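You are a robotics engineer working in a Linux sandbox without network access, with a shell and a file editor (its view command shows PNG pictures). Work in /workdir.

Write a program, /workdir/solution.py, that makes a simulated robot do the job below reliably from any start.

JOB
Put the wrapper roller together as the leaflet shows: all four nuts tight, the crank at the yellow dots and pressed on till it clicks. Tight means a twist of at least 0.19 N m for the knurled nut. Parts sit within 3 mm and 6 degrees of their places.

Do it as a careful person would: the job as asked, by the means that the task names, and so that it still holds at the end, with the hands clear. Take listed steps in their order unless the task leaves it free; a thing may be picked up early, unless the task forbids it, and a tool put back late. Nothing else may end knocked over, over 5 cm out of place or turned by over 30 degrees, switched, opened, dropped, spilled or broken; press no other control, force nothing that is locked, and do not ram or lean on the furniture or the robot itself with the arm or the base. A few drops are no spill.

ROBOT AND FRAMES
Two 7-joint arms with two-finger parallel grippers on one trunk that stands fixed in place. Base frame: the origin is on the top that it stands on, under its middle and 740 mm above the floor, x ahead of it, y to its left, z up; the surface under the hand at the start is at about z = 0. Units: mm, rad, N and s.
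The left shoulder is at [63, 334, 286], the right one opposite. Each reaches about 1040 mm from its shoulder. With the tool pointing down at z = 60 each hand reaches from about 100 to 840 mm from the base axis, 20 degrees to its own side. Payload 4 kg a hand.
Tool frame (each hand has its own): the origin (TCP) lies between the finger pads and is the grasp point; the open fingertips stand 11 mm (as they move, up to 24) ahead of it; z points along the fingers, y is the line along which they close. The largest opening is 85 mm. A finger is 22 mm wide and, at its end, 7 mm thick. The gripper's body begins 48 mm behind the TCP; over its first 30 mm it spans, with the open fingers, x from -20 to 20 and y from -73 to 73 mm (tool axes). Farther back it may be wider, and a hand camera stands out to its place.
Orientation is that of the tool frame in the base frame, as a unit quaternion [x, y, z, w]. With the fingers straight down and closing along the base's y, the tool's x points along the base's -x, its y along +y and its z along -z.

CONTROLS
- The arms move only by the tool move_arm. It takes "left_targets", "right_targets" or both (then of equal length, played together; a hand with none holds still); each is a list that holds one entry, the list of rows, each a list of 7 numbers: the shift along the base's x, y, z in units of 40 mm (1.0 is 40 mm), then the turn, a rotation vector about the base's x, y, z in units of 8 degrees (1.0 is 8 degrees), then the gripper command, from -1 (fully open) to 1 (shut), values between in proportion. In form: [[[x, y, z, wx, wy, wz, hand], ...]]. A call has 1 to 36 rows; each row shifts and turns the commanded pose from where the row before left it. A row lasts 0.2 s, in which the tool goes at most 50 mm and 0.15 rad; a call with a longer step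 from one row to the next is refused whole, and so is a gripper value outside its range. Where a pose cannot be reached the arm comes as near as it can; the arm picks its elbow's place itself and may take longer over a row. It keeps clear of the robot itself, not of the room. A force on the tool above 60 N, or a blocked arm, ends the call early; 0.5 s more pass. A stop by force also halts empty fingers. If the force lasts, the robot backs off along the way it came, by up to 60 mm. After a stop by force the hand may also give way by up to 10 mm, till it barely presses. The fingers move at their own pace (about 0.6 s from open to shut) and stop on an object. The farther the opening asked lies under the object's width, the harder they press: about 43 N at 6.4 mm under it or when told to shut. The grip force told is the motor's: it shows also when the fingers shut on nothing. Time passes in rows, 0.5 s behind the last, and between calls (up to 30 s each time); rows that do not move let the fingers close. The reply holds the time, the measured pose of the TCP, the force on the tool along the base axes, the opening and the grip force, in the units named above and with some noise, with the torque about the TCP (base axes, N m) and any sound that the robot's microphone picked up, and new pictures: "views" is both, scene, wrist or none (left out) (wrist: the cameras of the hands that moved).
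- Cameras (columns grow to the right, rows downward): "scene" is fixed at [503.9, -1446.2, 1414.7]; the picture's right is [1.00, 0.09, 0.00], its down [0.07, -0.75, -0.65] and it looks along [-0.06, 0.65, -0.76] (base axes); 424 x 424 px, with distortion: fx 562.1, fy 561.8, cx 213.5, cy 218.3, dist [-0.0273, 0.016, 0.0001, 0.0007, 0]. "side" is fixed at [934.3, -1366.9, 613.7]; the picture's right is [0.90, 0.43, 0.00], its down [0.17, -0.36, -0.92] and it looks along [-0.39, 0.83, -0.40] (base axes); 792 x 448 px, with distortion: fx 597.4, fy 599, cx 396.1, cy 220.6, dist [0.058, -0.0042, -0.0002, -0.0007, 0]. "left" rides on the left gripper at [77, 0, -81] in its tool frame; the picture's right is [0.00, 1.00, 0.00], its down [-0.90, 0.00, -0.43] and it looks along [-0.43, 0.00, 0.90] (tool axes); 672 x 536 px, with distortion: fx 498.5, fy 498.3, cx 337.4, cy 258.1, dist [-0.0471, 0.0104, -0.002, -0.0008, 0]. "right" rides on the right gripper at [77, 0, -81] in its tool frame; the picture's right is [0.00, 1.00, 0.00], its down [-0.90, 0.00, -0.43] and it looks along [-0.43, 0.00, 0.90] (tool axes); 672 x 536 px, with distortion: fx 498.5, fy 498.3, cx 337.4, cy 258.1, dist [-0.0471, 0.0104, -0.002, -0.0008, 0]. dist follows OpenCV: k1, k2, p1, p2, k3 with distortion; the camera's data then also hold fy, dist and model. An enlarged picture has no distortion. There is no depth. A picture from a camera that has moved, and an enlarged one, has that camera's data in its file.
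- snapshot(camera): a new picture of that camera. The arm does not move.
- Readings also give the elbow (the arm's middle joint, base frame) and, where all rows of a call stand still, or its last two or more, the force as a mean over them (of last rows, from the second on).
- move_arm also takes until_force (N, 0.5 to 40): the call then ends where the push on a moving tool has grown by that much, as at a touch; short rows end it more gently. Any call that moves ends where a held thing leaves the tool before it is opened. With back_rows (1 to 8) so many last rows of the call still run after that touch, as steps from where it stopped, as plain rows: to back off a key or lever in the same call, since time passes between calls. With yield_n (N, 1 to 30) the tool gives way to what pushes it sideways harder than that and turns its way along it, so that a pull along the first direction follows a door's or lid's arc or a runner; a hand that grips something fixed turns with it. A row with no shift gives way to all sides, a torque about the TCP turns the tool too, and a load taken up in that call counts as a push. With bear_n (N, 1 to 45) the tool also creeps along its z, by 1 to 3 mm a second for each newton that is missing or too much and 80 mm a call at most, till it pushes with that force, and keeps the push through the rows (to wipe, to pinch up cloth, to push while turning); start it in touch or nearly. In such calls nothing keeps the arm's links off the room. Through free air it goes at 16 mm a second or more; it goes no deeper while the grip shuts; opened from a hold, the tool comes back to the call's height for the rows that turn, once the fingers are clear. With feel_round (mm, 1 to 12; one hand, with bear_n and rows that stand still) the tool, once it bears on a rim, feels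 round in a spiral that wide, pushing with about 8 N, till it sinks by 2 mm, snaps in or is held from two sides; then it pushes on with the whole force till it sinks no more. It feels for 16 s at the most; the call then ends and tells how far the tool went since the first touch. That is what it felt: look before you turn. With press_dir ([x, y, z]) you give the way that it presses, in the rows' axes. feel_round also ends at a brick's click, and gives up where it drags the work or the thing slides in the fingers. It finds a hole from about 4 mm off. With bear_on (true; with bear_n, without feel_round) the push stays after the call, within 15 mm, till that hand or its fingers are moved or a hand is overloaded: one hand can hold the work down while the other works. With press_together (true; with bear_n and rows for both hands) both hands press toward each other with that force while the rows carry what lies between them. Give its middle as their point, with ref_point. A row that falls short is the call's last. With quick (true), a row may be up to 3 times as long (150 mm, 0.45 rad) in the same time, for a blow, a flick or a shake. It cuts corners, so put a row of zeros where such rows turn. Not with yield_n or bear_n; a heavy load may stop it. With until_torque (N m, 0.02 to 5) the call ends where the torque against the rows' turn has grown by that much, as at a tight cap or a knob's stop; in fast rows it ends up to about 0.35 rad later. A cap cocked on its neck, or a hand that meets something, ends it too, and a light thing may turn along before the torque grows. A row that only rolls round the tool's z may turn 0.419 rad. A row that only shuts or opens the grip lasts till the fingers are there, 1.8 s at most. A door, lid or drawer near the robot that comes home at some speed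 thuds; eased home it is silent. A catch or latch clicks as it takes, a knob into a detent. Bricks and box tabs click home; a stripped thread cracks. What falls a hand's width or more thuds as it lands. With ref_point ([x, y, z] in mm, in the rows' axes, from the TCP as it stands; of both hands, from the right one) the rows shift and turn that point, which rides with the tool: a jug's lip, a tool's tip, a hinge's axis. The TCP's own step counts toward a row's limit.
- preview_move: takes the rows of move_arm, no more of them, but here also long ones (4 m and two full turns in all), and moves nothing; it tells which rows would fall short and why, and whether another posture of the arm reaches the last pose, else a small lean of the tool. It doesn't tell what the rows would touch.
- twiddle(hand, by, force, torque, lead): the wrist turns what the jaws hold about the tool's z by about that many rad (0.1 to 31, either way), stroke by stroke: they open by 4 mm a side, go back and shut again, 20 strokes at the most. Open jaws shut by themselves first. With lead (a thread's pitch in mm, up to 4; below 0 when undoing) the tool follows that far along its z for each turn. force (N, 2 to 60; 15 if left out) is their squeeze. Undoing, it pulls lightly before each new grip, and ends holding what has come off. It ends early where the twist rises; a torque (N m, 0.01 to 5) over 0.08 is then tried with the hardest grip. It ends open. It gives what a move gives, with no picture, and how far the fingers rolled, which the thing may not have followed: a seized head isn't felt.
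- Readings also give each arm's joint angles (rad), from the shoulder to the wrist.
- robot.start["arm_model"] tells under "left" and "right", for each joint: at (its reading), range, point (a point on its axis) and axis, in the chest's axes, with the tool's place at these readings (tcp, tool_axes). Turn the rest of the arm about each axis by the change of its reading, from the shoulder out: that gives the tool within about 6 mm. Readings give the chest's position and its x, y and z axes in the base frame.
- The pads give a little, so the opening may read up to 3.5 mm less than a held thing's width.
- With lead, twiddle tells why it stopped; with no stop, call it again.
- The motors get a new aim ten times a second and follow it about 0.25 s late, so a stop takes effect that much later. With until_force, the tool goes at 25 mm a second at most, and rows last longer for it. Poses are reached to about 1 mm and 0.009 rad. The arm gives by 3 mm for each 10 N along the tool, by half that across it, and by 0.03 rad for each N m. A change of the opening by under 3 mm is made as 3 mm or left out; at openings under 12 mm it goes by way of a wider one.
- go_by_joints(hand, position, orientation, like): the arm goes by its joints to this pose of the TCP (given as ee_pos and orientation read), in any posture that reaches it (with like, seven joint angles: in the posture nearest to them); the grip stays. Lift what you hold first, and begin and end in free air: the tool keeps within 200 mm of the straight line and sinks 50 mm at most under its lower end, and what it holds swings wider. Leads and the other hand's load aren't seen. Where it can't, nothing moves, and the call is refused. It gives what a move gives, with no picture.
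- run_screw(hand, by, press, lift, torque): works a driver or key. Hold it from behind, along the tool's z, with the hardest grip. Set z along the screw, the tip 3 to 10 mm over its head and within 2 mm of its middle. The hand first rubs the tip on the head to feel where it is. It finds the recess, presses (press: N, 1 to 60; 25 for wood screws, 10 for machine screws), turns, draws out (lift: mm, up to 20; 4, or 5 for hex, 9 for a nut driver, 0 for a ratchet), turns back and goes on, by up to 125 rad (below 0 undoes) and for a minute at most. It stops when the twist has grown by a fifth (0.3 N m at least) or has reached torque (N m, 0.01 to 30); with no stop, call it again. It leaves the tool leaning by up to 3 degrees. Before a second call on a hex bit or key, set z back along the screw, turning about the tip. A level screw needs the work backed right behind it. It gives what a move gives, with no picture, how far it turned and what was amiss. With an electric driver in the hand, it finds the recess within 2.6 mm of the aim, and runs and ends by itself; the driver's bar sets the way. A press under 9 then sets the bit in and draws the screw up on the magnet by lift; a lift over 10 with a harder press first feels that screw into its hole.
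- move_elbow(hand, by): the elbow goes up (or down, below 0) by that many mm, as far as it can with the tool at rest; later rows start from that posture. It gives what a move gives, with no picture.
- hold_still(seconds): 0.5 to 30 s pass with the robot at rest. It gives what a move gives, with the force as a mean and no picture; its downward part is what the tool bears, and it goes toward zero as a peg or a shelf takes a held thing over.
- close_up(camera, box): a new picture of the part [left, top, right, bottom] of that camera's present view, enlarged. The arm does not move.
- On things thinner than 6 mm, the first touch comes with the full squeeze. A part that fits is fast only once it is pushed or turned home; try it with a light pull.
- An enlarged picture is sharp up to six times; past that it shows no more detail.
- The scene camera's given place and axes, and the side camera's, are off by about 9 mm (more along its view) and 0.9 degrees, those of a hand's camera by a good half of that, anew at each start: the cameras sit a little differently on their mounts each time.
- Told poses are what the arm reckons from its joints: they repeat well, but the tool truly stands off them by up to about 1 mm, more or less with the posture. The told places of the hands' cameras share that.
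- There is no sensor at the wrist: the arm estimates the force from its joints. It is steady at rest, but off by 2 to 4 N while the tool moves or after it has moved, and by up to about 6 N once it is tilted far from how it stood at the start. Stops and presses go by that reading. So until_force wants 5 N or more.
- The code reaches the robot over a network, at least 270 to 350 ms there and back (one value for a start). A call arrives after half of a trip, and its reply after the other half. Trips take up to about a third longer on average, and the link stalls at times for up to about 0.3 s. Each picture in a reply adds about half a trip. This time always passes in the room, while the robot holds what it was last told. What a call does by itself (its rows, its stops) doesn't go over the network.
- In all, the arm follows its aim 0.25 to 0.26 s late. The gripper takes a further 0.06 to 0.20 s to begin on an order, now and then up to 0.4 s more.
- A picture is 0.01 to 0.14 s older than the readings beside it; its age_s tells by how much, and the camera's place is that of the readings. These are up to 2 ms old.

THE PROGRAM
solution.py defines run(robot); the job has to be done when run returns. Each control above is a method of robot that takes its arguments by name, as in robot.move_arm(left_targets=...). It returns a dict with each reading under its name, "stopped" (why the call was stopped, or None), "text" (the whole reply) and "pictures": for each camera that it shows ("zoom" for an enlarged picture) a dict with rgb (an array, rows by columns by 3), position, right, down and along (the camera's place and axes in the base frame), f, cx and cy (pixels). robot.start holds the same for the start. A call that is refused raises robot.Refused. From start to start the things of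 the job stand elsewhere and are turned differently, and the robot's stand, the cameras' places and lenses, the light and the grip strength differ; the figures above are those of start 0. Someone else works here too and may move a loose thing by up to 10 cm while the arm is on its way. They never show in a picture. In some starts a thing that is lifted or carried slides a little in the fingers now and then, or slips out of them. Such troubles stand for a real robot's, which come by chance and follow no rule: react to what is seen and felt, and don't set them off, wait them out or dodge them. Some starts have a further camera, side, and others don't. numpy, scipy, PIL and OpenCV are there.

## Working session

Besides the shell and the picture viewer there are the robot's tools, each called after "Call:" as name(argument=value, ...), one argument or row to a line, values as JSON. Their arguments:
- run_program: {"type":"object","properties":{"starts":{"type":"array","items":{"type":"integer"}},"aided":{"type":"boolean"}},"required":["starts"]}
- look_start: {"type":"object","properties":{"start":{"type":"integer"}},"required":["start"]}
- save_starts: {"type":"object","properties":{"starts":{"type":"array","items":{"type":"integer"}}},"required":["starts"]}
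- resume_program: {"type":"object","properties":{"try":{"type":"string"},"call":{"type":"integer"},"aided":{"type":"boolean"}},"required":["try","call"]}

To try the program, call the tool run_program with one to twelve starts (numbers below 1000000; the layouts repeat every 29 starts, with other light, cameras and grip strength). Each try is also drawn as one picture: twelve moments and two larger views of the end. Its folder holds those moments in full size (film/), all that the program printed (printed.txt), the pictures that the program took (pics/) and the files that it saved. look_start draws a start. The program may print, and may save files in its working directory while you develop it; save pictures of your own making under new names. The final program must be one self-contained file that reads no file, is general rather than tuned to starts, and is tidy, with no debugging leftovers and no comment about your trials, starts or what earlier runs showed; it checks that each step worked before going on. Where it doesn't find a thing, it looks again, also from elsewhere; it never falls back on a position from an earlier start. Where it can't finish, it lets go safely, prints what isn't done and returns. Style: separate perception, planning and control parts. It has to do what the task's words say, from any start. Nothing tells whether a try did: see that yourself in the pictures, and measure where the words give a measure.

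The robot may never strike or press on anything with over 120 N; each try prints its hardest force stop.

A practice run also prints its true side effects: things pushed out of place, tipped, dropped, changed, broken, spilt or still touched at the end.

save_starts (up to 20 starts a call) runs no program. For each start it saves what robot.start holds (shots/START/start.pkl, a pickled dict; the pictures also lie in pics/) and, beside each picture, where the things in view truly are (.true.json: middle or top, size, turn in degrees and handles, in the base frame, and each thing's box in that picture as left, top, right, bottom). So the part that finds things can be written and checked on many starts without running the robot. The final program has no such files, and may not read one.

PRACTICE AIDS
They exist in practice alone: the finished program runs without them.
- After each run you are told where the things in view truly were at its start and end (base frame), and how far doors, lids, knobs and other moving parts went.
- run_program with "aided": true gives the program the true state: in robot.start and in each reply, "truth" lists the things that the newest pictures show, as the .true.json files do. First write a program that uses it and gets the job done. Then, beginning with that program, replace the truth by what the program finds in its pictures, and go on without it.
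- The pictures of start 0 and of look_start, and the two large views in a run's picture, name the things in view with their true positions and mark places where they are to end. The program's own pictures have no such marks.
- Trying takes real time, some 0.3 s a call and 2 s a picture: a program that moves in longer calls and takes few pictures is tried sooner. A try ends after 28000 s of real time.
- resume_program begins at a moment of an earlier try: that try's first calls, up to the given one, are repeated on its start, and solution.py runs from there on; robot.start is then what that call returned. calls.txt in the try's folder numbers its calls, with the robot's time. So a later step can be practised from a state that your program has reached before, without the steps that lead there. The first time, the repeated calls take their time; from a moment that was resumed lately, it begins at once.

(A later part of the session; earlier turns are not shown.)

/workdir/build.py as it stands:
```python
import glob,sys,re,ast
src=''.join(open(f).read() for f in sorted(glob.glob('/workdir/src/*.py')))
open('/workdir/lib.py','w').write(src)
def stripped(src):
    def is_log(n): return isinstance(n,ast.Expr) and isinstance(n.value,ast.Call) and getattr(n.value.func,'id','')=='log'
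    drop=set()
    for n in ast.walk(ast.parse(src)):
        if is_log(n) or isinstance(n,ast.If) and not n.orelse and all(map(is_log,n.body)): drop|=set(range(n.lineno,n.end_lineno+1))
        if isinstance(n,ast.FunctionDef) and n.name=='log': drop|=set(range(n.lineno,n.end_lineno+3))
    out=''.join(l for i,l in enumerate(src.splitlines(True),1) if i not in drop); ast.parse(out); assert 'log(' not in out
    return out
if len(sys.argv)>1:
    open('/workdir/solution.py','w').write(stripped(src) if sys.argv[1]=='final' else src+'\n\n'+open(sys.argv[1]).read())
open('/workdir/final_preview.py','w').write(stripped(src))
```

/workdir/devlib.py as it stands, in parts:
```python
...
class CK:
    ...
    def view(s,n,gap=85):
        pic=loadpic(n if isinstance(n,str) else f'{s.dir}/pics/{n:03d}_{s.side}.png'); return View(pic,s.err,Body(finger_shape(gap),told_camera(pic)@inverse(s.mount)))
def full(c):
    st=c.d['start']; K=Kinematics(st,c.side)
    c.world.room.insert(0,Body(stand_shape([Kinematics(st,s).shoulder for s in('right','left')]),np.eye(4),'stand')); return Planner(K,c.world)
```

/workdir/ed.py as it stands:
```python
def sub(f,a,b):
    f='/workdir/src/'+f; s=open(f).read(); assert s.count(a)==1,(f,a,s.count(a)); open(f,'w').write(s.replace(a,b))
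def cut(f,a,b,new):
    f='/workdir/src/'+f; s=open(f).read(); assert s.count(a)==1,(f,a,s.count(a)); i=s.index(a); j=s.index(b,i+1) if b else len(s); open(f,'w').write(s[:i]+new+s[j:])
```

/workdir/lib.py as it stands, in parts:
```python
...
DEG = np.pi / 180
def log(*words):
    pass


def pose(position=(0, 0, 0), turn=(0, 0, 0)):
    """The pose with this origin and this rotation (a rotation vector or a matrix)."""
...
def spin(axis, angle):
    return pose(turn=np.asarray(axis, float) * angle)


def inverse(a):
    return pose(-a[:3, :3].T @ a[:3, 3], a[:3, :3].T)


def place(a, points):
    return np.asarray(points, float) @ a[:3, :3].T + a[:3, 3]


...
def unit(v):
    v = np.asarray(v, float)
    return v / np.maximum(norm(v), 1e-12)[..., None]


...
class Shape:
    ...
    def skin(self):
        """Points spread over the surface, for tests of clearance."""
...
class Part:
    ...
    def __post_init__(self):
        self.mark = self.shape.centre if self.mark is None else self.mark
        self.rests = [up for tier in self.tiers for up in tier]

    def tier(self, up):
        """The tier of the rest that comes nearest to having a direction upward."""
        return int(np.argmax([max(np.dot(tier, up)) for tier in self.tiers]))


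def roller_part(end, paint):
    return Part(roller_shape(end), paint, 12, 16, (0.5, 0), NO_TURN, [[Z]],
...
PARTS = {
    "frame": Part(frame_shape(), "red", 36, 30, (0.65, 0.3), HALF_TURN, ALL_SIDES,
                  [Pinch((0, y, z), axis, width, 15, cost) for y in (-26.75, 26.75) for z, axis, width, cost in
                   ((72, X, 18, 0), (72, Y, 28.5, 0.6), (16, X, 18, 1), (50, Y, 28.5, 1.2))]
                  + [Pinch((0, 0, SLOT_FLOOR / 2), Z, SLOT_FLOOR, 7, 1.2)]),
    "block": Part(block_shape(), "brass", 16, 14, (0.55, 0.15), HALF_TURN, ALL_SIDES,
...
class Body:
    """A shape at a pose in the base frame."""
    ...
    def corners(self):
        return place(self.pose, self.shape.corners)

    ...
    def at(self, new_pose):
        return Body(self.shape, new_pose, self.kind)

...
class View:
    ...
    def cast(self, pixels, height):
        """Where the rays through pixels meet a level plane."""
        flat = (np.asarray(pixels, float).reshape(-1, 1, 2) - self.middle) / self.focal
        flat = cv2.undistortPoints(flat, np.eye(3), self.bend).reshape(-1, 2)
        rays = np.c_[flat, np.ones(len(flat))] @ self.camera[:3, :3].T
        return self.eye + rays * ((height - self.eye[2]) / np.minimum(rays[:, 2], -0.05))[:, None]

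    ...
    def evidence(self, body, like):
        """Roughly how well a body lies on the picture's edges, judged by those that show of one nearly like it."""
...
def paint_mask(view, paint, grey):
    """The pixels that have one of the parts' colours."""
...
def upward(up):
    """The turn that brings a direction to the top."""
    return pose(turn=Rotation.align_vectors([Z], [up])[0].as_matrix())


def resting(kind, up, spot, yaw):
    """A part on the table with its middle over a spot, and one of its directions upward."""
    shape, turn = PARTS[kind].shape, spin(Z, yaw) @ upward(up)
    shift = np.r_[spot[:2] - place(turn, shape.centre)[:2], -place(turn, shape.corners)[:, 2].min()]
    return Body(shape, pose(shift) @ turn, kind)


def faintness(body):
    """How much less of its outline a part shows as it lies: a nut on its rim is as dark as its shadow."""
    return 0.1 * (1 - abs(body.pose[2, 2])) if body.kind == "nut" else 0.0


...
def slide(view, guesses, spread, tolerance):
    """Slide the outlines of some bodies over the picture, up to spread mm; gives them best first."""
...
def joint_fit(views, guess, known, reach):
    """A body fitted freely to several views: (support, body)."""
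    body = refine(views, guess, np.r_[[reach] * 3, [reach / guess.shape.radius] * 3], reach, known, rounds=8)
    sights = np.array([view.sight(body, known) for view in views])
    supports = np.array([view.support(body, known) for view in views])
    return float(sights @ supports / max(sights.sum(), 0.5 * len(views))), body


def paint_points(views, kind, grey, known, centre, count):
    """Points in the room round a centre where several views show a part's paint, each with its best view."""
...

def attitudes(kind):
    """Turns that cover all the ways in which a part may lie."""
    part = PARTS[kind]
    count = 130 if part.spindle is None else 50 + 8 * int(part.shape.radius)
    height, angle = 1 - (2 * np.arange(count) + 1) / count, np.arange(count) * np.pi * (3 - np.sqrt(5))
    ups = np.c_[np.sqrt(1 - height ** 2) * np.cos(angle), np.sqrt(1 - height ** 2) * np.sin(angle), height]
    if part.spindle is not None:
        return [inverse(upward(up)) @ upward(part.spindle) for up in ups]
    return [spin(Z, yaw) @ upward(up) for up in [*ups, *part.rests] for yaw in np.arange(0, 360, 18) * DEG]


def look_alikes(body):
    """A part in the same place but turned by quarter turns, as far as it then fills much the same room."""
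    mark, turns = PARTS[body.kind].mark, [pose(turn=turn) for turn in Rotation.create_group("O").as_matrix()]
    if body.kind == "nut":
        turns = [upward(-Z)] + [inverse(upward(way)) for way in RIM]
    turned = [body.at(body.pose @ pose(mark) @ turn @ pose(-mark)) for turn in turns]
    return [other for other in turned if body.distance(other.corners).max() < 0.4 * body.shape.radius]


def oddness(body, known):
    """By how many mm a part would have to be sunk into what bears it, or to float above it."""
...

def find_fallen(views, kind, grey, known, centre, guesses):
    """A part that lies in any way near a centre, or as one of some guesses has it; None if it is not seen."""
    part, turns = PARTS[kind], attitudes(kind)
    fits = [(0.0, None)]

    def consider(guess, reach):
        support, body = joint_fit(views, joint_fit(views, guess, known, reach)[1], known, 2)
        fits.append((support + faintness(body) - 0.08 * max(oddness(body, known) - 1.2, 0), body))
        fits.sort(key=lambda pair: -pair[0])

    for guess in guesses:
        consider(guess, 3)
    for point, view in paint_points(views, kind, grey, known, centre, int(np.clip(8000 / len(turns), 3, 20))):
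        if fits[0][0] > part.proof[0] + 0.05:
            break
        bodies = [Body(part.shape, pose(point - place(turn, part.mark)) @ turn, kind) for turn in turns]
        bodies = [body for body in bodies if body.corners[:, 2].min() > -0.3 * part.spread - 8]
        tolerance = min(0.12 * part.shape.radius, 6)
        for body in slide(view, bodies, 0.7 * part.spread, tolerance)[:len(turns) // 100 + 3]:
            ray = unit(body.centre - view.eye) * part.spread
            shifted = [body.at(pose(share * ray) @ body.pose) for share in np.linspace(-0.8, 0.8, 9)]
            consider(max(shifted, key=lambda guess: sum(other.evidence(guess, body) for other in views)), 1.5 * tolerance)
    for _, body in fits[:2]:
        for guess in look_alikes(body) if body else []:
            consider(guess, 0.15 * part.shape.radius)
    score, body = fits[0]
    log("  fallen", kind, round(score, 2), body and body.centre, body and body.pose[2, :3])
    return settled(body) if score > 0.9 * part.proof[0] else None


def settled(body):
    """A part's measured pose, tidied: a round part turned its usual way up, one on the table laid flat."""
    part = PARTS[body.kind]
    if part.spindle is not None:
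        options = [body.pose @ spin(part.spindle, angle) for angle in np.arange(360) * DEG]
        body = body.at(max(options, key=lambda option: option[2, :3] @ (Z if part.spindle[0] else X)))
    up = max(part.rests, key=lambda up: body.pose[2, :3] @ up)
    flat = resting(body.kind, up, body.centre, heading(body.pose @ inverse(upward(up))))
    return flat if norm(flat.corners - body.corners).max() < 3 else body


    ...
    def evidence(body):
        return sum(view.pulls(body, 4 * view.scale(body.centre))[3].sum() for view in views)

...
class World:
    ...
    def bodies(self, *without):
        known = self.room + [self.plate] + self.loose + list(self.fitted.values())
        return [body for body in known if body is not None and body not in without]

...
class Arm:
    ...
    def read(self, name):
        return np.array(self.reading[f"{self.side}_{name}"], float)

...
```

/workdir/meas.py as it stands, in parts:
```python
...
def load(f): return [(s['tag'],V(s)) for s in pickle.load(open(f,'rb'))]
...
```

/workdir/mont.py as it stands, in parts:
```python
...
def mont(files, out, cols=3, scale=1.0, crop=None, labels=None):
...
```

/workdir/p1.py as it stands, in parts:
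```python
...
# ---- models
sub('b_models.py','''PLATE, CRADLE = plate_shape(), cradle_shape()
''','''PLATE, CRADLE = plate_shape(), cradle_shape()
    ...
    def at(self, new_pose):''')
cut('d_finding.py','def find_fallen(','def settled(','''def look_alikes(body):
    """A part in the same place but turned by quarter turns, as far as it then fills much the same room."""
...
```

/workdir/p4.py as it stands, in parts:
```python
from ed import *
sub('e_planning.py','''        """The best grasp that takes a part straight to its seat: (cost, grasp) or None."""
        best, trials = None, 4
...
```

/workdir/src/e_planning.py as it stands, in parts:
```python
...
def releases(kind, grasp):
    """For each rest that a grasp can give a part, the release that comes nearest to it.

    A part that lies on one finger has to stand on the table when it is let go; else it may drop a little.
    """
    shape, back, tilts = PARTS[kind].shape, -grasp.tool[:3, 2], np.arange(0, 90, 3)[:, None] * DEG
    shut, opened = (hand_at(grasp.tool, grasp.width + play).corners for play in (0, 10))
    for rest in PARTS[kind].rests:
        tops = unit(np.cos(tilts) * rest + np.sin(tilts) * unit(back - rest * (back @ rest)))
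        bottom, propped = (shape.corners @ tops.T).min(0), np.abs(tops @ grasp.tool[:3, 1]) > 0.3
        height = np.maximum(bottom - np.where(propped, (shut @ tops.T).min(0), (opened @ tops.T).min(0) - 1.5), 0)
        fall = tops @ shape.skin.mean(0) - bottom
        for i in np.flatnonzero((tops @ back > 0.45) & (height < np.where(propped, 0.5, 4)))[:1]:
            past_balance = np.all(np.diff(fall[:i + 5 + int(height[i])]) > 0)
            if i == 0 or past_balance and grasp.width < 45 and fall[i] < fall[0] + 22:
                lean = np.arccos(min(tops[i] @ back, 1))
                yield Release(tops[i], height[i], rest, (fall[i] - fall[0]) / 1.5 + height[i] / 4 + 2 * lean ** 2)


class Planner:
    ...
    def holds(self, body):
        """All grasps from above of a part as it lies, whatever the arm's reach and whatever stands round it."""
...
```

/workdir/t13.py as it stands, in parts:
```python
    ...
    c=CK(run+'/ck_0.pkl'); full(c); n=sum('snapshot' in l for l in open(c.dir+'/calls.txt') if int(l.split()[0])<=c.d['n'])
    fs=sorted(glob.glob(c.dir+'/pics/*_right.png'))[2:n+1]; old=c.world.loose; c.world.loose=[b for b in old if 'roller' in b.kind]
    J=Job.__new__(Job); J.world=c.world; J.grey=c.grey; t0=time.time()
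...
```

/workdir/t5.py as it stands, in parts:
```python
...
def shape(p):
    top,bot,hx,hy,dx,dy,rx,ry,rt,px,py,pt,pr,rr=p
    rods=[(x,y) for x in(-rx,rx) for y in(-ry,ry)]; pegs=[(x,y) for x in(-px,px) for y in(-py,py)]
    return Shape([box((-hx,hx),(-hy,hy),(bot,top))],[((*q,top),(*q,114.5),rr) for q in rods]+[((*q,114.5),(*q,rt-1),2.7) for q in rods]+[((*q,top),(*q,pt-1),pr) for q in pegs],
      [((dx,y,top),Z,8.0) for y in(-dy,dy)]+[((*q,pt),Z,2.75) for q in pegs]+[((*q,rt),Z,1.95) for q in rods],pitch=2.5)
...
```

```bash
cd /workdir && for s in 2009 2010 2011; do echo == $s; grep -E "BENCH|fallen|slipped|SETBACK|Error|missed|not where" runs/037_start$s/log.txt | sed 's/  */ /g' | cut -c1-100 | paste - - | cut -c1-170; done; grep -h "put down" runs/037_start2009/log.txt | cut -c50-200
```

```text
== 2009
BENCH 0 from [-0. 0. 1.] to [-1. 0. 0.] tip 42.0 w 18	 fallen bar 0.89 [ 458.65 -456.12 6.24] [ 0.05 -0. -1. ]
BENCH 1 from [ 0. 0. -1.] to [-1. 0. 0.] tip 42.0 w 18	LOST the fingers missed the bar
BENCH 2 from [ 0. -0. -1.] to [-1. 0. 0.] tip 33.0 w 18	 fallen bar 0.89 [ 460.83 -454.49 7.3 ] [-0.01 0. -1. ]
BENCH 3 from [ 0. 0. -1.] to [-1. 0. 0.] tip 33.0 w 18	 fallen bar 0.91 [ 436.66 -474.91 6.45] [-0.06 -0. 1. ]
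BENCH 4 from [0. 0. 1.] to [-1. 0. 0.] tip 42.0 w 18	 fallen bar 0.88 [ 459.03 -457.3 5.83] [-0.04 0. 1. ]
BENCH 5 from [0. 0. 1.] to [-1. 0. 0.] tip 33.0 w 18	 fallen bar 0.9 [ 478.75 -426.65 6.12] [-0.01 0.01 1. ]
BENCH 6 from [0. 0. 1.] to [-1. 0. 0.] tip 42.0 w 18	 fallen bar 0.9 [ 459.42 -457.44 6.12] [ 0. -0.01 -1. ]
BENCH 7 from [ 0. 0. -1.] to [-1. 0. 0.] tip 33.0 w 18	 fallen bar 0.9 [ 434.92 -479.44 5.91] [ 0.06 0. -1. ]
== 2010
BENCH 0 from [-0. -0. 1.] to [-1. 0. 0.] tip 42.0 w 18	 fallen bar 0.09 [364.36 234.33 97.39] [-0.51 0.58 -0.63]
 fallen bar 0.94 [226.79 95.22 5.69] [ 0.05 -0.01 -1. ]	BENCH 1 from [ 0. 0. -1.] to [-1. 0. 0.] tip 42.0 w 18
 fallen bar 0.92 [ 400.24 -616.3 6.21] [-0.03 0. -1. ]	BENCH 2 from [ 0. 0. -1.] to [-1. 0. 0.] tip 42.0 w 18
 fallen bar 0.91 [ 521.22 -499.33 6.14] [-0.02 0.01 -1. ]	BENCH 3 from [ 0. 0. -1.] to [-1. 0. 0.] tip 42.0 w 18
 fallen bar 0.28 [ 399.09 -631.54 36.73] [ 0.66 -0.75 0.05]	 fallen bar 0.92 [ 402.8 -618.39 6.13] [-0. 0. 1.]
BENCH 4 from [0. 0. 1.] to [-1. 0. 0.] tip 42.0 w 18	 fallen bar 0.9 [ 521.74 -502.07 5.27] [-0.03 -0. -1. ]
BENCH 5 from [ 0. 0. -1.] to [-1. 0. 0.] tip 42.0 w 18	 fallen bar 0.16 [ 394.07 -625.82 8.39] [-0.94 -0.01 0.34]
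 fallen bar 0.93 [ 405.35 -613.25 5.9 ] [ 0.03 -0. -1. ]	BENCH 6 from [ 0. 0. -1.] to [-1. 0. 0.] tip 42.0 w 18
 fallen bar 0.89 [ 526.05 -494.68 6.55] [ 0.04 -0. 1. ]	BENCH 7 from [0. 0. 1.] to [-1. 0. 0.] tip 42.0 w 18
 fallen bar 0.19 [ 394.85 -628.14 11.27] [-1. -0.06 -0.03]	 fallen bar 0.91 [ 400.68 -616. 6.22] [ 0.01 0. -1. ]
== 2011
BENCH 0 from [-0. -0. 1.] to [-1. 0. 0.] tip 42.0 w 18	 fallen bar 0.92 [ 450.5 -752.12 7.65] [-0.04 0.01 -1. ]
BENCH 1 from [ 0. 0. -1.] to [-1. 0. 0.] tip 42.0 w 18	LOST the fingers missed the bar
BENCH 2 from [-0. -0. 1.] to [-1. 0. 0.] tip 42.0 w 18	LOST the bar is not where it was
BENCH 3 from [-0. 0. 1.] to [-1. 0. 0.] tip 42.0 w 18	 fallen bar 0.91 [ 455.6 -756.33 7.27] [-0.01 -0. -1. ]
BENCH 4 from [ 0. 0. -1.] to [-1. 0. 0.] tip 42.0 w 18	 fallen bar 0.9 [ 492.94 -720.97 7.66] [ 0.03 -0.01 -1. ]
BENCH 5 from [ 0. 0. -1.] to [-1. 0. 0.] tip 42.0 w 18	 fallen bar 0.91 [ 459.62 -745.85 7.42] [0. 0.01 1. ]
BENCH 6 from [0. 0. 1.] to [-1. 0. 0.] tip 42.0 w 18	 fallen bar 0.3 [ 461.31 -722.5 42.66] [ 0.35 -0.9 0.27]
 fallen bar 0.93 [ 482.35 -727.08 7.34] [ 0.01 -0. 1. ]	BENCH 7 from [0. 0. 1.] to [-1. 0. 0.] tip 42.0 w 18
 fallen bar 0.89 [ 463.25 -744.49 7.29] [ 0.04 0. -1. ]	
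  0.] False True [-0.21 -0.7  -0.88] [-1.1  1.   2.2]
  0.] False True [-0.37  0.51 -0.08] [1.  1.8 3. ]
  0.] False True [ 0.15  0.7  -0.34] [-0.5  0.9  1.8]
  0.] False True [ 0.38  0.07 -0.82] [-0.2  1.8  2.7]
  0.] False True [ 0.57 -0.44 -0.69] [0. 3. 0.]
  0.] False True [-0.61 -0.16 -1.05] [0.6 0.  1.3]
  0.] False True [ 0.33 -0.4  -0.51] [-0.2  1.   2.6]
```

```bash
cd /workdir && export OMP_NUM_THREADS=1 OPENBLAS_NUM_THREADS=1 && grep -nE "CHECKPOINT|fallen" runs/037_start2010/log.txt | cut -c1-80 | sed -n 1,24p | paste - - | cut -c1-160; ls runs/037_start2010/pics | grep png | tr '\n' ' ' | sed 's/_right.png//g'; cat mont.py
```

```text
10:== CHECKPOINT 0 call 55 t 118.1 real 86	19:== CHECKPOINT e81 call 81 t 172.8 real 108
20:  fallen bar 0.09 [364.36 234.33  97.39] [-0.51  0.58 -0.63]	22:  fallen bar 0.94 [226.79  95.22   5.69] [ 0.05 -0.01 -1.  ]
31:== CHECKPOINT e138 call 138 t 303.2 real 189	33:  fallen bar 0.92 [ 400.24 -616.3     6.21] [-0.03  0.   -1.  ]
41:== CHECKPOINT e181 call 181 t 390.1 real 232	42:  fallen bar 0.91 [ 521.22 -499.33    6.14] [-0.02  0.01 -1.  ]
50:== CHECKPOINT e219 call 219 t 468.8 real 275	51:  fallen bar 0.28 [ 399.09 -631.54   36.73] [ 0.66 -0.75  0.05]
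53:  fallen bar 0.92 [ 402.8  -618.39    6.13] [-0.  0.  1.]	61:== CHECKPOINT e275 call 275 t 578.8 real 341
62:  fallen bar 0.9 [ 521.74 -502.07    5.27] [-0.03 -0.   -1.  ]	70:== CHECKPOINT e315 call 315 t 662.1 real 381
71:  fallen bar 0.16 [ 394.07 -625.82    8.39] [-0.94 -0.01  0.34]	73:  fallen bar 0.93 [ 405.35 -613.25    5.9 ] [ 0.03 -0.   -1.  ]
82:== CHECKPOINT e370 call 370 t 772.0 real 442	83:  fallen bar 0.89 [ 526.05 -494.68    6.55] [ 0.04 -0.    1.  ]
91:== CHECKPOINT e409 call 409 t 849.9 real 481	92:  fallen bar 0.19 [ 394.85 -628.14   11.27] [-1.   -0.06 -0.03]
94:  fallen bar 0.91 [ 400.68 -616.      6.22] [ 0.01  0.   -1.  ]	
000_left.png 000 000_scene.png 000_side.png 009 013 018 023 028 033 038 044 050 056 062 068 073 080 096 111 116 120 125 129 134 139 156 175 180 184 190 204 221 226 230 236 248 263 267 271 276 280 284 290 305 322 326 331 336 349 365 369 373 378 382 386 391 406 423 427 431 436 449 463 467 472 476 480 484 import sys, cv2, numpy as np
def mont(files, out, cols=3, scale=1.0, crop=None, labels=None):
    ims=[]
    for i,f in enumerate(files):
        im=cv2.imread(f) if isinstance(f,str) else f
        if crop: im=im[crop[1]:crop[3],crop[0]:crop[2]]
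        im=cv2.resize(im,None,fx=scale,fy=scale,interpolation=cv2.INTER_CUBIC if scale>1 else cv2.INTER_AREA)
        lab=labels[i] if labels else (f[-28:] if isinstance(f,str) else '')
        cv2.putText(im,lab,(3,14),0,0.45,(0,255,255),1)
        ims.append(im)
    h=max(i.shape[0] for i in ims); w=max(i.shape[1] for i in ims)
    rows=(len(ims)+cols-1)//cols
    M=np.zeros((rows*h,cols*w,3),np.uint8)
    for i,im in enumerate(ims):
        M[i//cols*h:i//cols*h+im.shape[0], i%cols*w:i%cols*w+im.shape[1]]=im
    cv2.imwrite(out,M)
if __name__=='__main__':
    mont(sys.argv[4:],sys.argv[1],int(sys.argv[2]),float(sys.argv[3]))
```

```bash
cd /workdir && export OMP_NUM_THREADS=1 OPENBLAS_NUM_THREADS=1 && cat > t19.py <<'EOF'
from devlib import *
c=CK('037_start2010/ck_e315.pkl'); full(c); ims=[]
vs=[c.view(n) for n in (322,326,331,336)]
for v in vs:
    im=v.rgb[:,:,::-1].copy(); ims.append(im)
for v in vs:
    m=paint_mask(v,'black',c.grey); ims.append(np.dstack([m*255]*3).astype(np.uint8))
mont(ims,'v/a.png',4,0.45,labels=['']*8); print(c.grey)
EOF
python3 t19.py; awk '$1>=315 && $1<=337' runs/037_start2010/calls.txt | grep snap
```

```text
[117. 124. 128.]
320 675.2 s snapshot
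324 680.4 s snapshot
328 688.0 s snapshot
332 709.3 s snapshot
336 718.9 s snapshot
```

View /workdir/v/a.png

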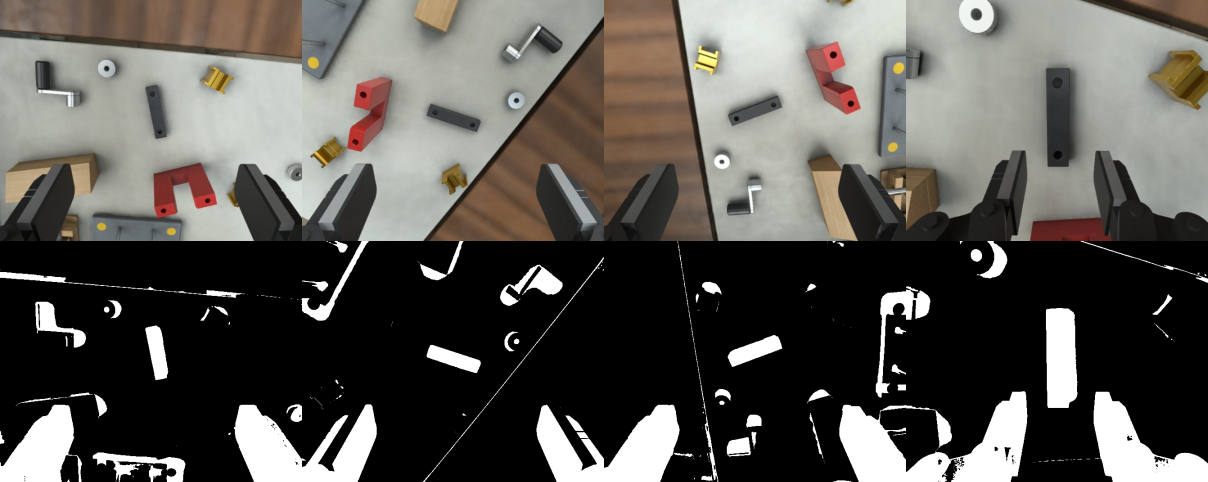

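```bash
cd /workdir && export OMP_NUM_THREADS=1 OPENBLAS_NUM_THREADS=1 && cat >> devlib.py <<'EOF'
def pic_of(run,call,side='right'):
    snaps=[int(l.split()[0]) for l in open(f'/workdir/runs/{run}/calls.txt') if 'snapshot' in l]
    files=sorted((f for f in glob.glob(f'/workdir/runs/{run}/pics/*.png') if not f.split('/')[-1].startswith('000')),key=lambda f:int(f.split('/')[-1].split('_')[0]))
    return files[len(files)-len(snaps)+snaps.index(call)]
def pics_after(run,call,n=3):
    snaps=[int(l.split()[0]) for l in open(f'/workdir/runs/{run}/calls.txt') if 'snapshot' in l]
    return [pic_of(run,c) for c in snaps if c>call][:n]
EOF
cat > t19.py <<'EOF'
from devlib import *
import lib
lib.log=print
R='037_start2010'
for e,spot in ((219,(399,-625,0)),(315,(399,-625,0)),(409,(399,-625,0))):
    c=CK(f'{R}/ck_e{e}.pkl'); full(c); vs=[c.view(f) for f in pics_after(R,e)]; spot=np.array(spot,float)
    print(pics_after(R,e)[0],[p for p,v in paint_points(vs,'bar',c.grey,c.world.bodies(),spot,5)])
    find_fallen(vs,'bar',c.grey,c.world.bodies(),spot,[])
EOF
python3 t19.py
```

```text
/workdir/runs/037_start2010/pics/263_right.png [array([ 409., -627.,    5.]), array([ 385., -603.,    5.]), array([ 397., -615.,   29.]), array([ 421., -639.,   29.]), array([ 403., -633.,   53.])]
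  fallen bar 0.52 [ 401.45 -619.66    5.8 ] [-0.13  0.   -0.99]
/workdir/runs/037_start2010/pics/365_right.png [array([ 397., -609.,    5.]), array([ 421., -627.,    5.]), array([ 397., -615.,   35.]), array([ 421., -633.,   35.]), array([ 379., -597.,   23.])]
  fallen bar 0.95 [ 405.36 -613.3     6.32] [-0.02 -0.    1.  ]
/workdir/runs/037_start2010/pics/463_right.png [array([ 403., -621.,    5.]), array([ 379., -609.,   17.]), array([ 421., -633.,   23.]), array([ 397., -621.,   35.]), array([ 415., -633.,   53.])]
  fallen bar 0.25 [ 406.03 -626.66   33.87] [-0.   -0.74  0.67]
```

```bash
cd /workdir && export OMP_NUM_THREADS=1 OPENBLAS_NUM_THREADS=1 && du -sh runs; df -h . | tail -1; cat > t20.py <<'EOF'
from devlib import *
import re,os
cases=[]
for f in sorted(glob.glob('runs/0[23]*/log.txt')):
    R=f.split('/')[1]; L=open(f).read().splitlines()
    for i,l in enumerate(L[:-1]):
        m=re.match(r'== CHECKPOINT e(\d+)',l)
        if m and L[i-1].startswith('LOST'):
            nxt=next((x for x in L[i+1:i+8] if re.match(r'  fallen|survey|LOST|SETB',x)),'')
            n=re.match(r'  fallen (\w+( roller)?) ([-\d.]+)',nxt)
            if n and os.path.exists(f'runs/{R}/ck_e{m[1]}.pkl'):
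                try: P=pics_after(R,int(m[1]))
                except Exception as e: continue
                if len(P)==3 and all('right' in p for p in P): cases.append((R,int(m[1]),n[1],float(n[3]),P))
pickle.dump(cases,open('fallen_cases.pkl','wb'))
import collections
print(len(cases),collections.Counter(c[2] for c in cases)); print([(c[0],c[1],c[2],c[3]) for c in cases if c[3]<0.6])
EOF
python3 t20.py
```

```text
5.4G	runs
/dev/vda        252G  7.0G   75G   9% /
113 Counter({'bar': 48, 'nut': 23, 'block': 21, 'ramp': 12, 'frame': 5, 'crank': 3, 'drive roller': 1})
[('030_start1001', 466, 'bar', 0.28), ('030_start1003', 486, 'nut', 0.38), ('030_start11', 64, 'frame', 0.48), ('030_start9', 708, 'ramp', 0.28), ('032_start2008', 108, 'nut', 0.49), ('032_start28', 739, 'crank', 0.1), ('032_start9', 136, 'block', 0.55), ('033_start19', 388, 'bar', 0.31), ('033_start19', 432, 'bar', 0.46), ('033_start26', 672, 'ramp', 0.2), ('037_start2010', 81, 'bar', 0.09), ('037_start2010', 219, 'bar', 0.28), ('037_start2010', 315, 'bar', 0.16), ('037_start2010', 409, 'bar', 0.19), ('037_start2011', 300, 'bar', 0.3)]
```

```bash
cd /workdir && export OMP_NUM_THREADS=1 OPENBLAS_NUM_THREADS=1 && cat > e_tmp.py <<'EOF'
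from ed import *
cut('d_finding.py','def attitudes(kind):','def look_alikes','''def attitudes(kind):
    """Sets of turns that cover the ways in which a part may lie: first one for each rest, then one for all others."""
    part = PARTS[kind]
    count = 130 if part.spindle is None else 50 + 8 * int(part.shape.radius)
    height, angle = 1 - (2 * np.arange(count) + 1) / count, np.arange(count) * np.pi * (3 - np.sqrt(5))
    ups = np.c_[np.sqrt(1 - height ** 2) * np.cos(angle), np.sqrt(1 - height ** 2) * np.sin(angle), height]
    if part.spindle is not None:
        yield [[inverse(upward(up)) @ upward(part.spindle) for up in ups]]
    else:
        yield [[spin(Z, yaw) @ upward(up) for yaw in np.arange(0, 360, 7.5) * DEG] for up in part.rests]
        yield [[spin(Z, yaw) @ upward(up) for up in ups for yaw in np.arange(0, 360, 18) * DEG]]


''')
cut('d_finding.py','def find_fallen(','def settled','''def guesses_at(point, view, views, kind, turns):
    """The likeliest poses, with some turns, of a part whose paint a view shows at a point."""
    part = PARTS[kind]
    bodies = [Body(part.shape, pose(point - place(turn, part.mark)) @ turn, kind) for turn in turns]
    bodies = [body for body in bodies if body.corners[:, 2].min() > -0.3 * part.spread - 8]
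    for body in bodies and slide(view, bodies, 0.7 * part.spread, part.tolerance)[:len(turns) // 100 + 2]:
        ray = unit(body.centre - view.eye) * part.spread
        shifted = [body.at(pose(share * ray) @ body.pose) for share in np.linspace(-0.8, 0.8, 9)]
        yield max(shifted, key=lambda guess: sum(other.evidence(guess, body) for other in views))


def find_fallen(views, kind, grey, known, centre, guesses):
    """A part that lies in any way near a centre, or as one of some guesses has it; None if it is not seen."""
    part, fits = PARTS[kind], [(0.0, None)]

    def consider(guess, reach):
        support, body = joint_fit(views, joint_fit(views, guess, known, reach)[1], known, 2)
        fits.append((support + faintness(body) - 0.08 * max(oddness(body, known) - 1.2, 0), body))
        fits.sort(key=lambda pair: -pair[0])

    for guess in guesses:
        consider(guess, 3)
    clues = list(paint_points(views, kind, grey, known, centre, 20))
    for sets in attitudes(kind):
        for point, view in clues[:max(8000 // sum(len(turns) + 200 for turns in sets), 3)]:
            for turns in sets if fits[0][0] < part.proof[0] + 0.05 else []:
                for guess in guesses_at(point, view, views, kind, turns):
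                    consider(guess, 1.5 * part.tolerance)
    for _, body in fits[:2]:
        for guess in look_alikes(body) if body else []:
            consider(guess, 0.15 * part.shape.radius)
    score, body = fits[0]
    log("  fallen", kind, round(score, 2), body and body.centre, body and body.pose[2, :3])
    return settled(body) if score > 0.9 * part.proof[0] else None


''')
sub('b_models.py','''        self.rests = [up for tier in self.tiers for up in tier]
''','''        self.rests = [up for tier in self.tiers for up in tier]
        self.tolerance = min(0.12 * self.shape.radius, 6)
        self.hull = ConvexHull(self.shape.corners - self.shape.skin.mean(0)).equations

    def topples_to(self, top):
        """The direction that comes to the top when the part is let go on the table with another one there."""
        return -self.hull[np.argmax(self.hull[:, :3] @ top / self.hull[:, 3]), :3]
''')
sub('e_planning.py','''            past_balance = np.all(np.diff(fall[:i + 5 + int(height[i])]) > 0)
''','''            past_balance = PARTS[kind].topples_to(tops[min(i + 4 + int(height[i]), len(tops) - 1)]) @ rest > 0.98
''')
EOF
python3 e_tmp.py && python3 build.py && cat > t21.py <<'EOF'
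from devlib import *
import lib,sys,time
out=[]; lib.log=lambda *w: out.append(w)
cases=pickle.load(open('fallen_cases.pkl','rb')); k,n=int(sys.argv[1]),int(sys.argv[2])
for R,e,kind,old,P in sorted(cases,key=lambda c:c[3])[k::n]:
    c=CK(f'{R}/ck_e{e}.pkl'); full(c); vs=[c.view(f) for f in P]; t0=time.time()
    spot=np.mean([v.cast(v.middle,35)[0] for v in vs],0)*(1,1,0)
    find_fallen(vs,kind,c.grey,c.world.bodies(),spot,[]); w=out[-1]
    print(R,e,kind,old,w[2],w[3],w[4],round(time.time()-t0),flush=True)
EOF
cat > t22.py <<'EOF'
from devlib import *
import collections
c=CK('035_start19/ck_e549.pkl'); P=full(c); W=c.world
for kind in ('bar','nut','block','frame','ramp','crank'):
    for up in [t[0] for t in PARTS[kind].tiers]+([Y] if kind in('block','frame') else []):
        b=resting(kind,up,np.array([370,-512,0.]),0.3); n=collections.defaultdict(list)
        for g in P.holds(b):
            for r in releases(kind,g): n[PARTS[kind].tier(r.rest)].append((round(g.cost+r.cost,1),g.width,round(np.degrees(np.arccos(min(1,r.top@r.rest)))),round(r.height,1)))
        print(kind,up.round(1),{k:(len(v),[float(x) for x in min(v)]) for k,v in sorted(n.items())})
EOF
python3 t22.py; (timeout 560 python3 t21.py 0 2 > o0 2>&1 &) ; timeout 500 python3 t21.py 1 2 > o1 2>&1; cat o0 o1 | awk '{k=($3=="drive")?1:0; if($(4+k)<0.6 || $(5+k)<$(4+k)-0.04) print}' | sed 's/  */ /g'; cat o0 o1 | wc -l
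```

```text
bar [0. 0. 1.] {0: (60, [0.0, 18.0, 0.0, 0.0]), 1: (26, [13.8, 18.0, 27.0, 0.0])}
bar [1. 0. 0.] {0: (120, [4.4, 12.0, 39.0, 0.1]), 1: (60, [0.0, 12.0, 0.0, 0.0])}
nut [0. 0. 1.] {0: (140, [0.0, 25.0, 0.0, 0.0]), 1: (48, [3.2, 25.0, 0.0, 0.0])}
nut [1. 0. 0.] {0: (34, [3.6, 25.0, 21.0, 0.0]), 1: (208, [0.0, 25.0, 0.0, 0.0]), 2: (55, [4.5, 25.0, 6.0, 3.0])}
nut [-0. -0. -1.] {1: (92, [3.2, 25.0, 0.0, 0.0]), 2: (140, [0.0, 25.0, 0.0, 0.0])}
block [0. 0. 1.] {0: (40, [0.0, 26.0, 0.0, 0.0]), 1: (116, [3.2, 26.0, 0.0, 0.0])}
block [1. 0. 0.] {0: (20, [4.2, 33.0, 0.0, 0.0]), 1: (76, [1.0, 33.0, 0.0, 0.0]), 2: (14, [4.2, 33.0, 0.0, 0.0])}
block [-0. -0. -1.] {1: (122, [3.2, 26.0, 0.0, 0.0]), 2: (40, [0.0, 26.0, 0.0, 0.0])}
block [0. 1. 0.] {0: (30, [3.2, 26.0, 0.0, 0.0]), 1: (102, [0.0, 26.0, 0.0, 0.0]), 2: (26, [3.2, 26.0, 0.0, 0.0])}
frame [0. 0. 1.] {0: (160, [0.0, 18.0, 0.0, 0.0]), 1: (244, [3.2, 18.0, 0.0, 0.0])}
frame [1. 0. 0.] {0: (20, [3.8, 28.5, 0.0, 0.0]), 1: (98, [0.6, 28.5, 0.0, 0.0]), 2: (18, [3.8, 28.5, 0.0, 0.0])}
frame [-0. -0. -1.] {1: (126, [3.2, 18.0, 0.0, 0.0]), 2: (112, [0.0, 18.0, 0.0, 0.0])}
frame [0. 1. 0.] {0: (43, [3.2, 18.0, 0.0, 0.0]), 1: (104, [0.0, 18.0, 0.0, 0.0]), 2: (41, [3.2, 18.0, 0.0, 0.0])}
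ramp [0. 0. 1.] {0: (160, [0.0, 40.0, 0.0, 0.0]), 1: (110, [3.2, 40.0, 0.0, 0.0]), 2: (160, [8.5, 40.0, 27.0, 0.0])}
ramp [1. 0. 0.] {0: (71, [3.2, 40.0, 0.0, 0.0]), 1: (197, [0.0, 40.0, 0.0, 0.0]), 2: (75, [4.7, 58.0, 0.0, 0.0])}
ramp [0. 1. 0.] {1: (48, [4.7, 58.0, 0.0, 0.0]), 2: (100, [1.5, 58.0, 0.0, 0.0])}
crank [0. 1. 0.] {0: (40, [0.0, 20.0, 0.0, 0.0])}
037_start2010 81 bar 0.09 0.1 [379.86 231.89 89.88] [-0.79 -0.36 -0.5 ] 25
037_start2010 315 bar 0.16 0.95 [ 405.36 -613.3 6.32] [ 0.02 -0. -1. ] 7
033_start26 672 ramp 0.2 0.95 [ 313.12 -108.73 29.51] [ 0. -0. 1.] 12
030_start9 708 ramp 0.28 0.26 [ 440.38 -218.58 74.77] [ 1. -0. -0.01] 31
037_start2011 300 bar 0.3 0.93 [ 482.32 -727.15 7.16] [ 0.01 0. -1. ] 3
030_start1003 486 nut 0.38 0.32 [ 371.79 -304.52 121.35] [-1. 0.02 0.02] 14
030_start11 64 frame 0.48 0.92 [ 453.77 -429.63 41.27] [-0. -1. -0.] 7
032_start9 136 block 0.55 0.5 [ 354.33 -270.98 30.01] [-0. 0.01 -1. ] 47
030_start1002 392 block 0.66 0.36 [ 428.24 -330.42 93.47] [-0. -0.21 -0.98] 45
030_start5 611 nut 0.82 0.47 [ 388.44 -311. 121.89] [ 0.69 -0.23 -0.68] 14
033_start19 654 bar 0.82 0.77 [ 394.52 -545.16 10.61] [ 1. 0. -0.01] 4
030_start5 930 nut 0.83 0.44 [ 393.03 -304.2 123.29] [ 0.69 -0.23 -0.68] 13
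030_start5 1240 nut 0.83 0.34 [ 394.53 -305.36 131.56] [ 0.21 -0.69 -0.7 ] 13
030_start5 885 nut 0.84 0.32 [ 323.5 -136.98 63.09] [ 0.79 -0.59 -0.17] 13
032_start28 739 crank 0.1 0.73 [ 616.6 -285.6 11.03] [0.02 1. 0.03] 8
037_start2010 409 bar 0.19 0.87 [ 400.55 -616.05 6.4 ] [-0.02 -0.01 1. ] 4
030_start1001 466 bar 0.28 0.88 [ 424.14 -586.87 6.53] [0.01 0.01 1. ] 13
037_start2010 219 bar 0.28 0.92 [ 402.75 -618.36 6.64] [-0.02 0. -1. ] 16
033_start19 388 bar 0.31 0.89 [ 324.48 -122.73 7.11] [-0.03 0.02 1. ] 4
033_start19 432 bar 0.46 0.9 [300.41 -65.57 6.2 ] [ 0.03 0.02 -1. ] 10
032_start2008 108 nut 0.49 0.5 [ 456.11 -567.88 7.67] [-0.08 -0.13 0.99] 12
030_start1003 326 block 0.73 0.34 [ 392.28 -290.86 98.25] [-0.01 -0. -1. ] 45
030_start1002 628 nut 0.81 0.74 [ 385. -205.82 20.98] [ 0.02 -0.02 -1. ] 14
030_start5 549 nut 0.83 0.39 [ 374.44 -349.28 26.56] [ 0.76 -0.61 0.22] 13
030_start5 979 nut 0.83 0.53 [ 281.18 -173.96 95.26] [-0.59 0.79 0.16] 14
030_start5 1031 nut 0.84 0.42 [ 384.31 -305.39 118.62] [-0.5 0.51 0.7 ] 13
032_start2002 205 nut 0.84 0.79 [ 402.31 -582.53 6.68] [-0.02 -0.25 0.97] 2
95
```

```bash
cd /workdir && python3 build.py x_dev.py; pkill -f t21.py; cat o0 o1 | awk '{k=($3=="drive")?1:0; if($(4+k)>=0.6 && $(5+k)>=$(4+k)-0.04) n++} END{print n}'
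```

```text
71
```

Call:
run_program(
  starts=[2012,2013],
)

```text
start 2012: the program ran to its end; ended at 875 s after 428 calls; force stops 0; side effects: none; picture: runs/038_start2012/film.png
truly, at the start (base frame, mm): side frame middle [176.0, -287.0, 44.0], turned -33.0 degrees; bridge bar middle [303.0, -477.0, 6.0], turned -89.0 degrees; bearing block middle [87.0, -72.0, 17.0], turned 138.0 degrees; bearing block middle [151.0, -42.0, 17.0], turned 61.0 degrees; dough ramp middle [261.0, -8.0, 29.0], turned -54.0 degrees; side frame middle [377.0, -509.0, 44.0], turned -39.0 degrees; bridge bar middle [759.0, -440.0, 6.0], turned -152.0 degrees; bearing block middle [573.0, -515.0, 17.0], turned -2.0 degrees; bearing block middle [268.0, -571.0, 17.0], turned 100.0 degrees; dough ramp middle [606.0, -428.0, 29.0], turned 112.0 degrees; drive roller middle [474.0, -246.0, 29.0], turned 38.0 degrees; pressure roller middle [523.0, -194.0, 29.0], turned 38.0 degrees; knurled nut middle [130.0, -253.0, 7.0], turned 68.0 degrees; knurled nut middle [168.0, 90.0, 7.0], turned 56.0 degrees; knurled nut middle [533.0, -629.0, 7.0], turned -38.0 degrees; knurled nut middle [512.0, -482.0, 7.0], turned -87.0 degrees
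truly, at the end (base frame, mm): side frame middle [176.0, -287.0, 44.0], turned -33.0 degrees; bridge bar middle [303.0, -477.0, 6.0], turned -89.0 degrees; bearing block middle [87.0, -72.0, 17.0], turned 138.0 degrees; bearing block middle [151.0, -42.0, 17.0], turned 61.0 degrees; dough ramp middle [261.0, -8.0, 29.0], turned -54.0 degrees; side frame middle [377.0, -509.0, 44.0], turned -39.0 degrees; bridge bar middle [426.0, -575.0, 6.0], turned -23.0 degrees; bearing block middle [573.0, -515.0, 17.0], turned -2.0 degrees; bearing block middle [268.0, -571.0, 17.0], turned 100.0 degrees; dough ramp middle [606.0, -428.0, 29.0], turned 112.0 degrees; drive roller middle [474.0, -246.0, 29.0], turned 38.0 degrees; pressure roller middle [523.0, -194.0, 29.0], turned 38.0 degrees; knurled nut middle [130.0, -253.0, 7.0], turned 68.0 degrees; knurled nut middle [168.0, 90.0, 7.0], turned 56.0 degrees; knurled nut middle [533.0, -629.0, 7.0], turned -38.0 degrees; knurled nut middle [512.0, -482.0, 7.0], turned -87.0 degrees

start 2013: the program ran to its end; ended at 735 s after 382 calls; force stops 0; side effects: none; picture: runs/038_start2013/film.png
truly, at the start (base frame, mm): side frame middle [190.0, -175.0, 44.0], turned -28.0 degrees; bridge bar middle [203.0, -376.0, 6.0], turned -53.0 degrees; bearing block middle [267.0, -117.0, 17.0], turned -86.0 degrees; bearing block middle [220.0, -65.0, 17.0], turned -171.0 degrees; dough ramp middle [244.0, 40.0, 29.0], turned -36.0 degrees; side frame middle [370.0, -420.0, 44.0], turned -54.0 degrees; bridge bar middle [516.0, -394.0, 6.0], turned -177.0 degrees; bearing block middle [480.0, -459.0, 17.0], turned -3.0 degrees; bearing block middle [286.0, -431.0, 17.0], turned -36.0 degrees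; dough ramp middle [618.0, -347.0, 29.0], turned 146.0 degrees; drive roller middle [464.0, -165.0, 29.0], turned 42.0 degrees; pressure roller middle [509.0, -110.0, 29.0], turned 42.0 degrees; knurled nut middle [98.0, -37.0, 7.0], turned -177.0 degrees; knurled nut middle [130.0, -96.0, 7.0], turned -169.0 degrees; knurled nut middle [461.0, -529.0, 7.0], turned -39.0 degrees; knurled nut middle [616.0, -472.0, 7.0], turned -21.0 degrees
truly, at the end (base frame, mm): side frame middle [190.0, -175.0, 44.0], turned -28.0 degrees; bridge bar middle [203.0, -376.0, 6.0], turned -53.0 degrees; bearing block middle [267.0, -117.0, 17.0], turned -86.0 degrees; bearing block middle [220.0, -65.0, 17.0], turned -171.0 degrees; dough ramp middle [244.0, 40.0, 29.0], turned -36.0 degrees; side frame middle [370.0, -420.0, 44.0], turned -54.0 degrees; bridge bar middle [464.0, -618.0, 6.0], turned -83.0 degrees; bearing block middle [480.0, -459.0, 17.0], turned -3.0 degrees; bearing block middle [286.0, -431.0, 17.0], turned -36.0 degrees; dough ramp middle [618.0, -347.0, 29.0], turned 146.0 degrees; drive roller middle [464.0, -165.0, 29.0], turned 42.0 degrees; pressure roller middle [509.0, -110.0, 29.0], turned 42.0 degrees; knurled nut middle [98.0, -37.0, 7.0], turned -177.0 degrees; knurled nut middle [130.0, -96.0, 7.0], turned -169.0 degrees; knurled nut middle [461.0, -529.0, 7.0], turned -39.0 degrees; knurled nut middle [616.0, -472.0, 7.0], turned -21.0 degrees
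```

```bash
cd /workdir && for s in 2012 2013; do echo == $s; grep -E "BENCH|fallen|slipped|SETBACK|Error|missed|not where" runs/038_start$s/log.txt | sed 's/  */ /g' | cut -c1-100 | paste - - | cut -c1-170; done
```

```text
== 2012
BENCH 0 from [-0. 0. -1.] to [1. 0. 0.] tip 27.0 w 18	 fallen bar 0.93 [ 399.28 -628.58 7.24] [ 0.08 -0.01 -1. ]
BENCH 1 from [ 0. 0. -1.] to [1. 0. 0.] tip 27.0 w 18	 fallen bar 0.93 [ 435.06 -594.77 6.49] [ 0.06 0.01 -1. ]
BENCH 2 from [ 0. 0. -1.] to [1. 0. 0.] tip 27.0 w 18	 fallen bar 0.92 [ 410.85 -619.24 6.81] [ 0.05 -0.01 1. ]
BENCH 3 from [0. 0. 1.] to [-1. 0. 0.] tip 27.0 w 18	 fallen bar 0.96 [ 441.23 -610.22 7.03] [-0.07 -0. 1. ]
BENCH 4 from [0. 0. 1.] to [-1. 0. 0.] tip 27.0 w 18	 fallen bar 0.91 [ 410.11 -639.46 6.64] [ 0.04 0. -1. ]
BENCH 5 from [ 0. 0. -1.] to [1. 0. 0.] tip 27.0 w 18	 fallen bar 0.95 [ 439.15 -609.55 6.53] [-0.05 0. -1. ]
BENCH 6 from [ 0. 0. -1.] to [1. 0. 0.] tip 27.0 w 18	 fallen bar 0.9 [ 413.13 -616.97 6.54] [-0.05 0. 1. ]
BENCH 7 from [0. 0. 1.] to [-1. 0. 0.] tip 27.0 w 18	LOST the bar slipped out of the fingers
 fallen bar 0.8 [ 425.33 -574.61 6.35] [-0.01 -0. 1. ]	
== 2013
BENCH 0 from [-0. 0. 1.] to [-1. 0. 0.] tip 27.0 w 18	 fallen bar 0.88 [ 380.69 -522.49 4.96] [ 0.03 0.01 -1. ]
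BENCH 1 from [ 0. 0. -1.] to [1. 0. 0.] tip 27.0 w 18	 fallen bar 0.93 [ 465.56 -617.15 5.5 ] [0.03 0.01 1. ]
BENCH 2 from [0. 0. 1.] to [-1. 0. 0.] tip 27.0 w 18	 fallen bar 0.83 [ 378.49 -524.09 4.87] [0. 0.01 1. ]
BENCH 3 from [0. 0. 1.] to [-1. 0. 0.] tip 27.0 w 18	 fallen bar 0.89 [ 465.52 -618.04 5.32] [ 0.03 -0.02 -1. ]
BENCH 4 from [ 0. 0. -1.] to [1. 0. 0.] tip 27.0 w 18	 fallen bar 0.89 [ 395.61 -535.14 4.53] [-0.05 0. 1. ]
BENCH 5 from [0. 0. 1.] to [-1. 0. 0.] tip 27.0 w 18	 fallen bar 0.88 [ 467.7 -618.98 4.83] [ 0.02 -0.01 -1. ]
BENCH 6 from [ 0. 0. -1.] to [1. 0. 0.] tip 27.0 w 18	 fallen bar 0.93 [ 396.59 -535.57 5.26] [ 0.04 -0. -1. ]
BENCH 7 from [ 0. 0. -1.] to [1. 0. 0.] tip 27.0 w 18	 fallen bar 0.86 [ 465.34 -617.12 4.75] [-0.02 -0.01 1. ]
```

```bash
cd /workdir && echo '{"resume":"035_start19/ck_e584.pkl","steps":10}' > cfg.json; ls runs/033_start19/ck_e*; grep -E "fallen bar" -B1 runs/033_start19/log.txt | grep -v "^--" | paste - - | cut -c1-130 | head -8
```

```text
runs/033_start19/ck_e188.pkl
runs/033_start19/ck_e388.pkl
runs/033_start19/ck_e432.pkl
runs/033_start19/ck_e473.pkl
runs/033_start19/ck_e509.pkl
runs/033_start19/ck_e547.pkl
runs/033_start19/ck_e584.pkl
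runs/033_start19/ck_e619.pkl
runs/033_start19/ck_e654.pkl
runs/033_start19/ck_e689.pkl
runs/033_start19/ck_e724.pkl
runs/033_start19/ck_e762.pkl
runs/033_start19/ck_e797.pkl
== CHECKPOINT e388 call 388 t 687.6 real 527	  fallen bar 0.31 [ 386.06 -248.93   49.06] [-0.89 -0.01 -0.45]
survey 81 []	  fallen bar 0.87 [ 324.28 -122.62    7.33] [-0.04 -0.01 -1.  ]
== CHECKPOINT e432 call 432 t 786.0 real 597	  fallen bar 0.46 [ 386.57 -238.35   66.77] [ 0.93  0.04 -0.37]
survey 75 []	  fallen bar 0.9 [300.59 -65.89   7.82] [0.01 0.01 1.  ]
== CHECKPOINT e473 call 473 t 883.4 real 669	  fallen bar 0.85 [ 383.49 -144.41   21.11] [-0.96  0.26  0.12]
== CHECKPOINT e509 call 509 t 957.2 real 713	  fallen bar 0.78 [ 370.87 -512.54    9.8 ] [1.   0.01 0.  ]
== CHECKPOINT e547 call 547 t 1037.0 real 757	  fallen bar 0.78 [ 400.71 -537.64   10.2 ] [1.   0.01 0.  ]
== CHECKPOINT e584 call 584 t 1108.2 real 793	  fallen bar 0.81 [ 351.1  -487.32   10.72] [ 1.   -0.05 -0.  ]
```

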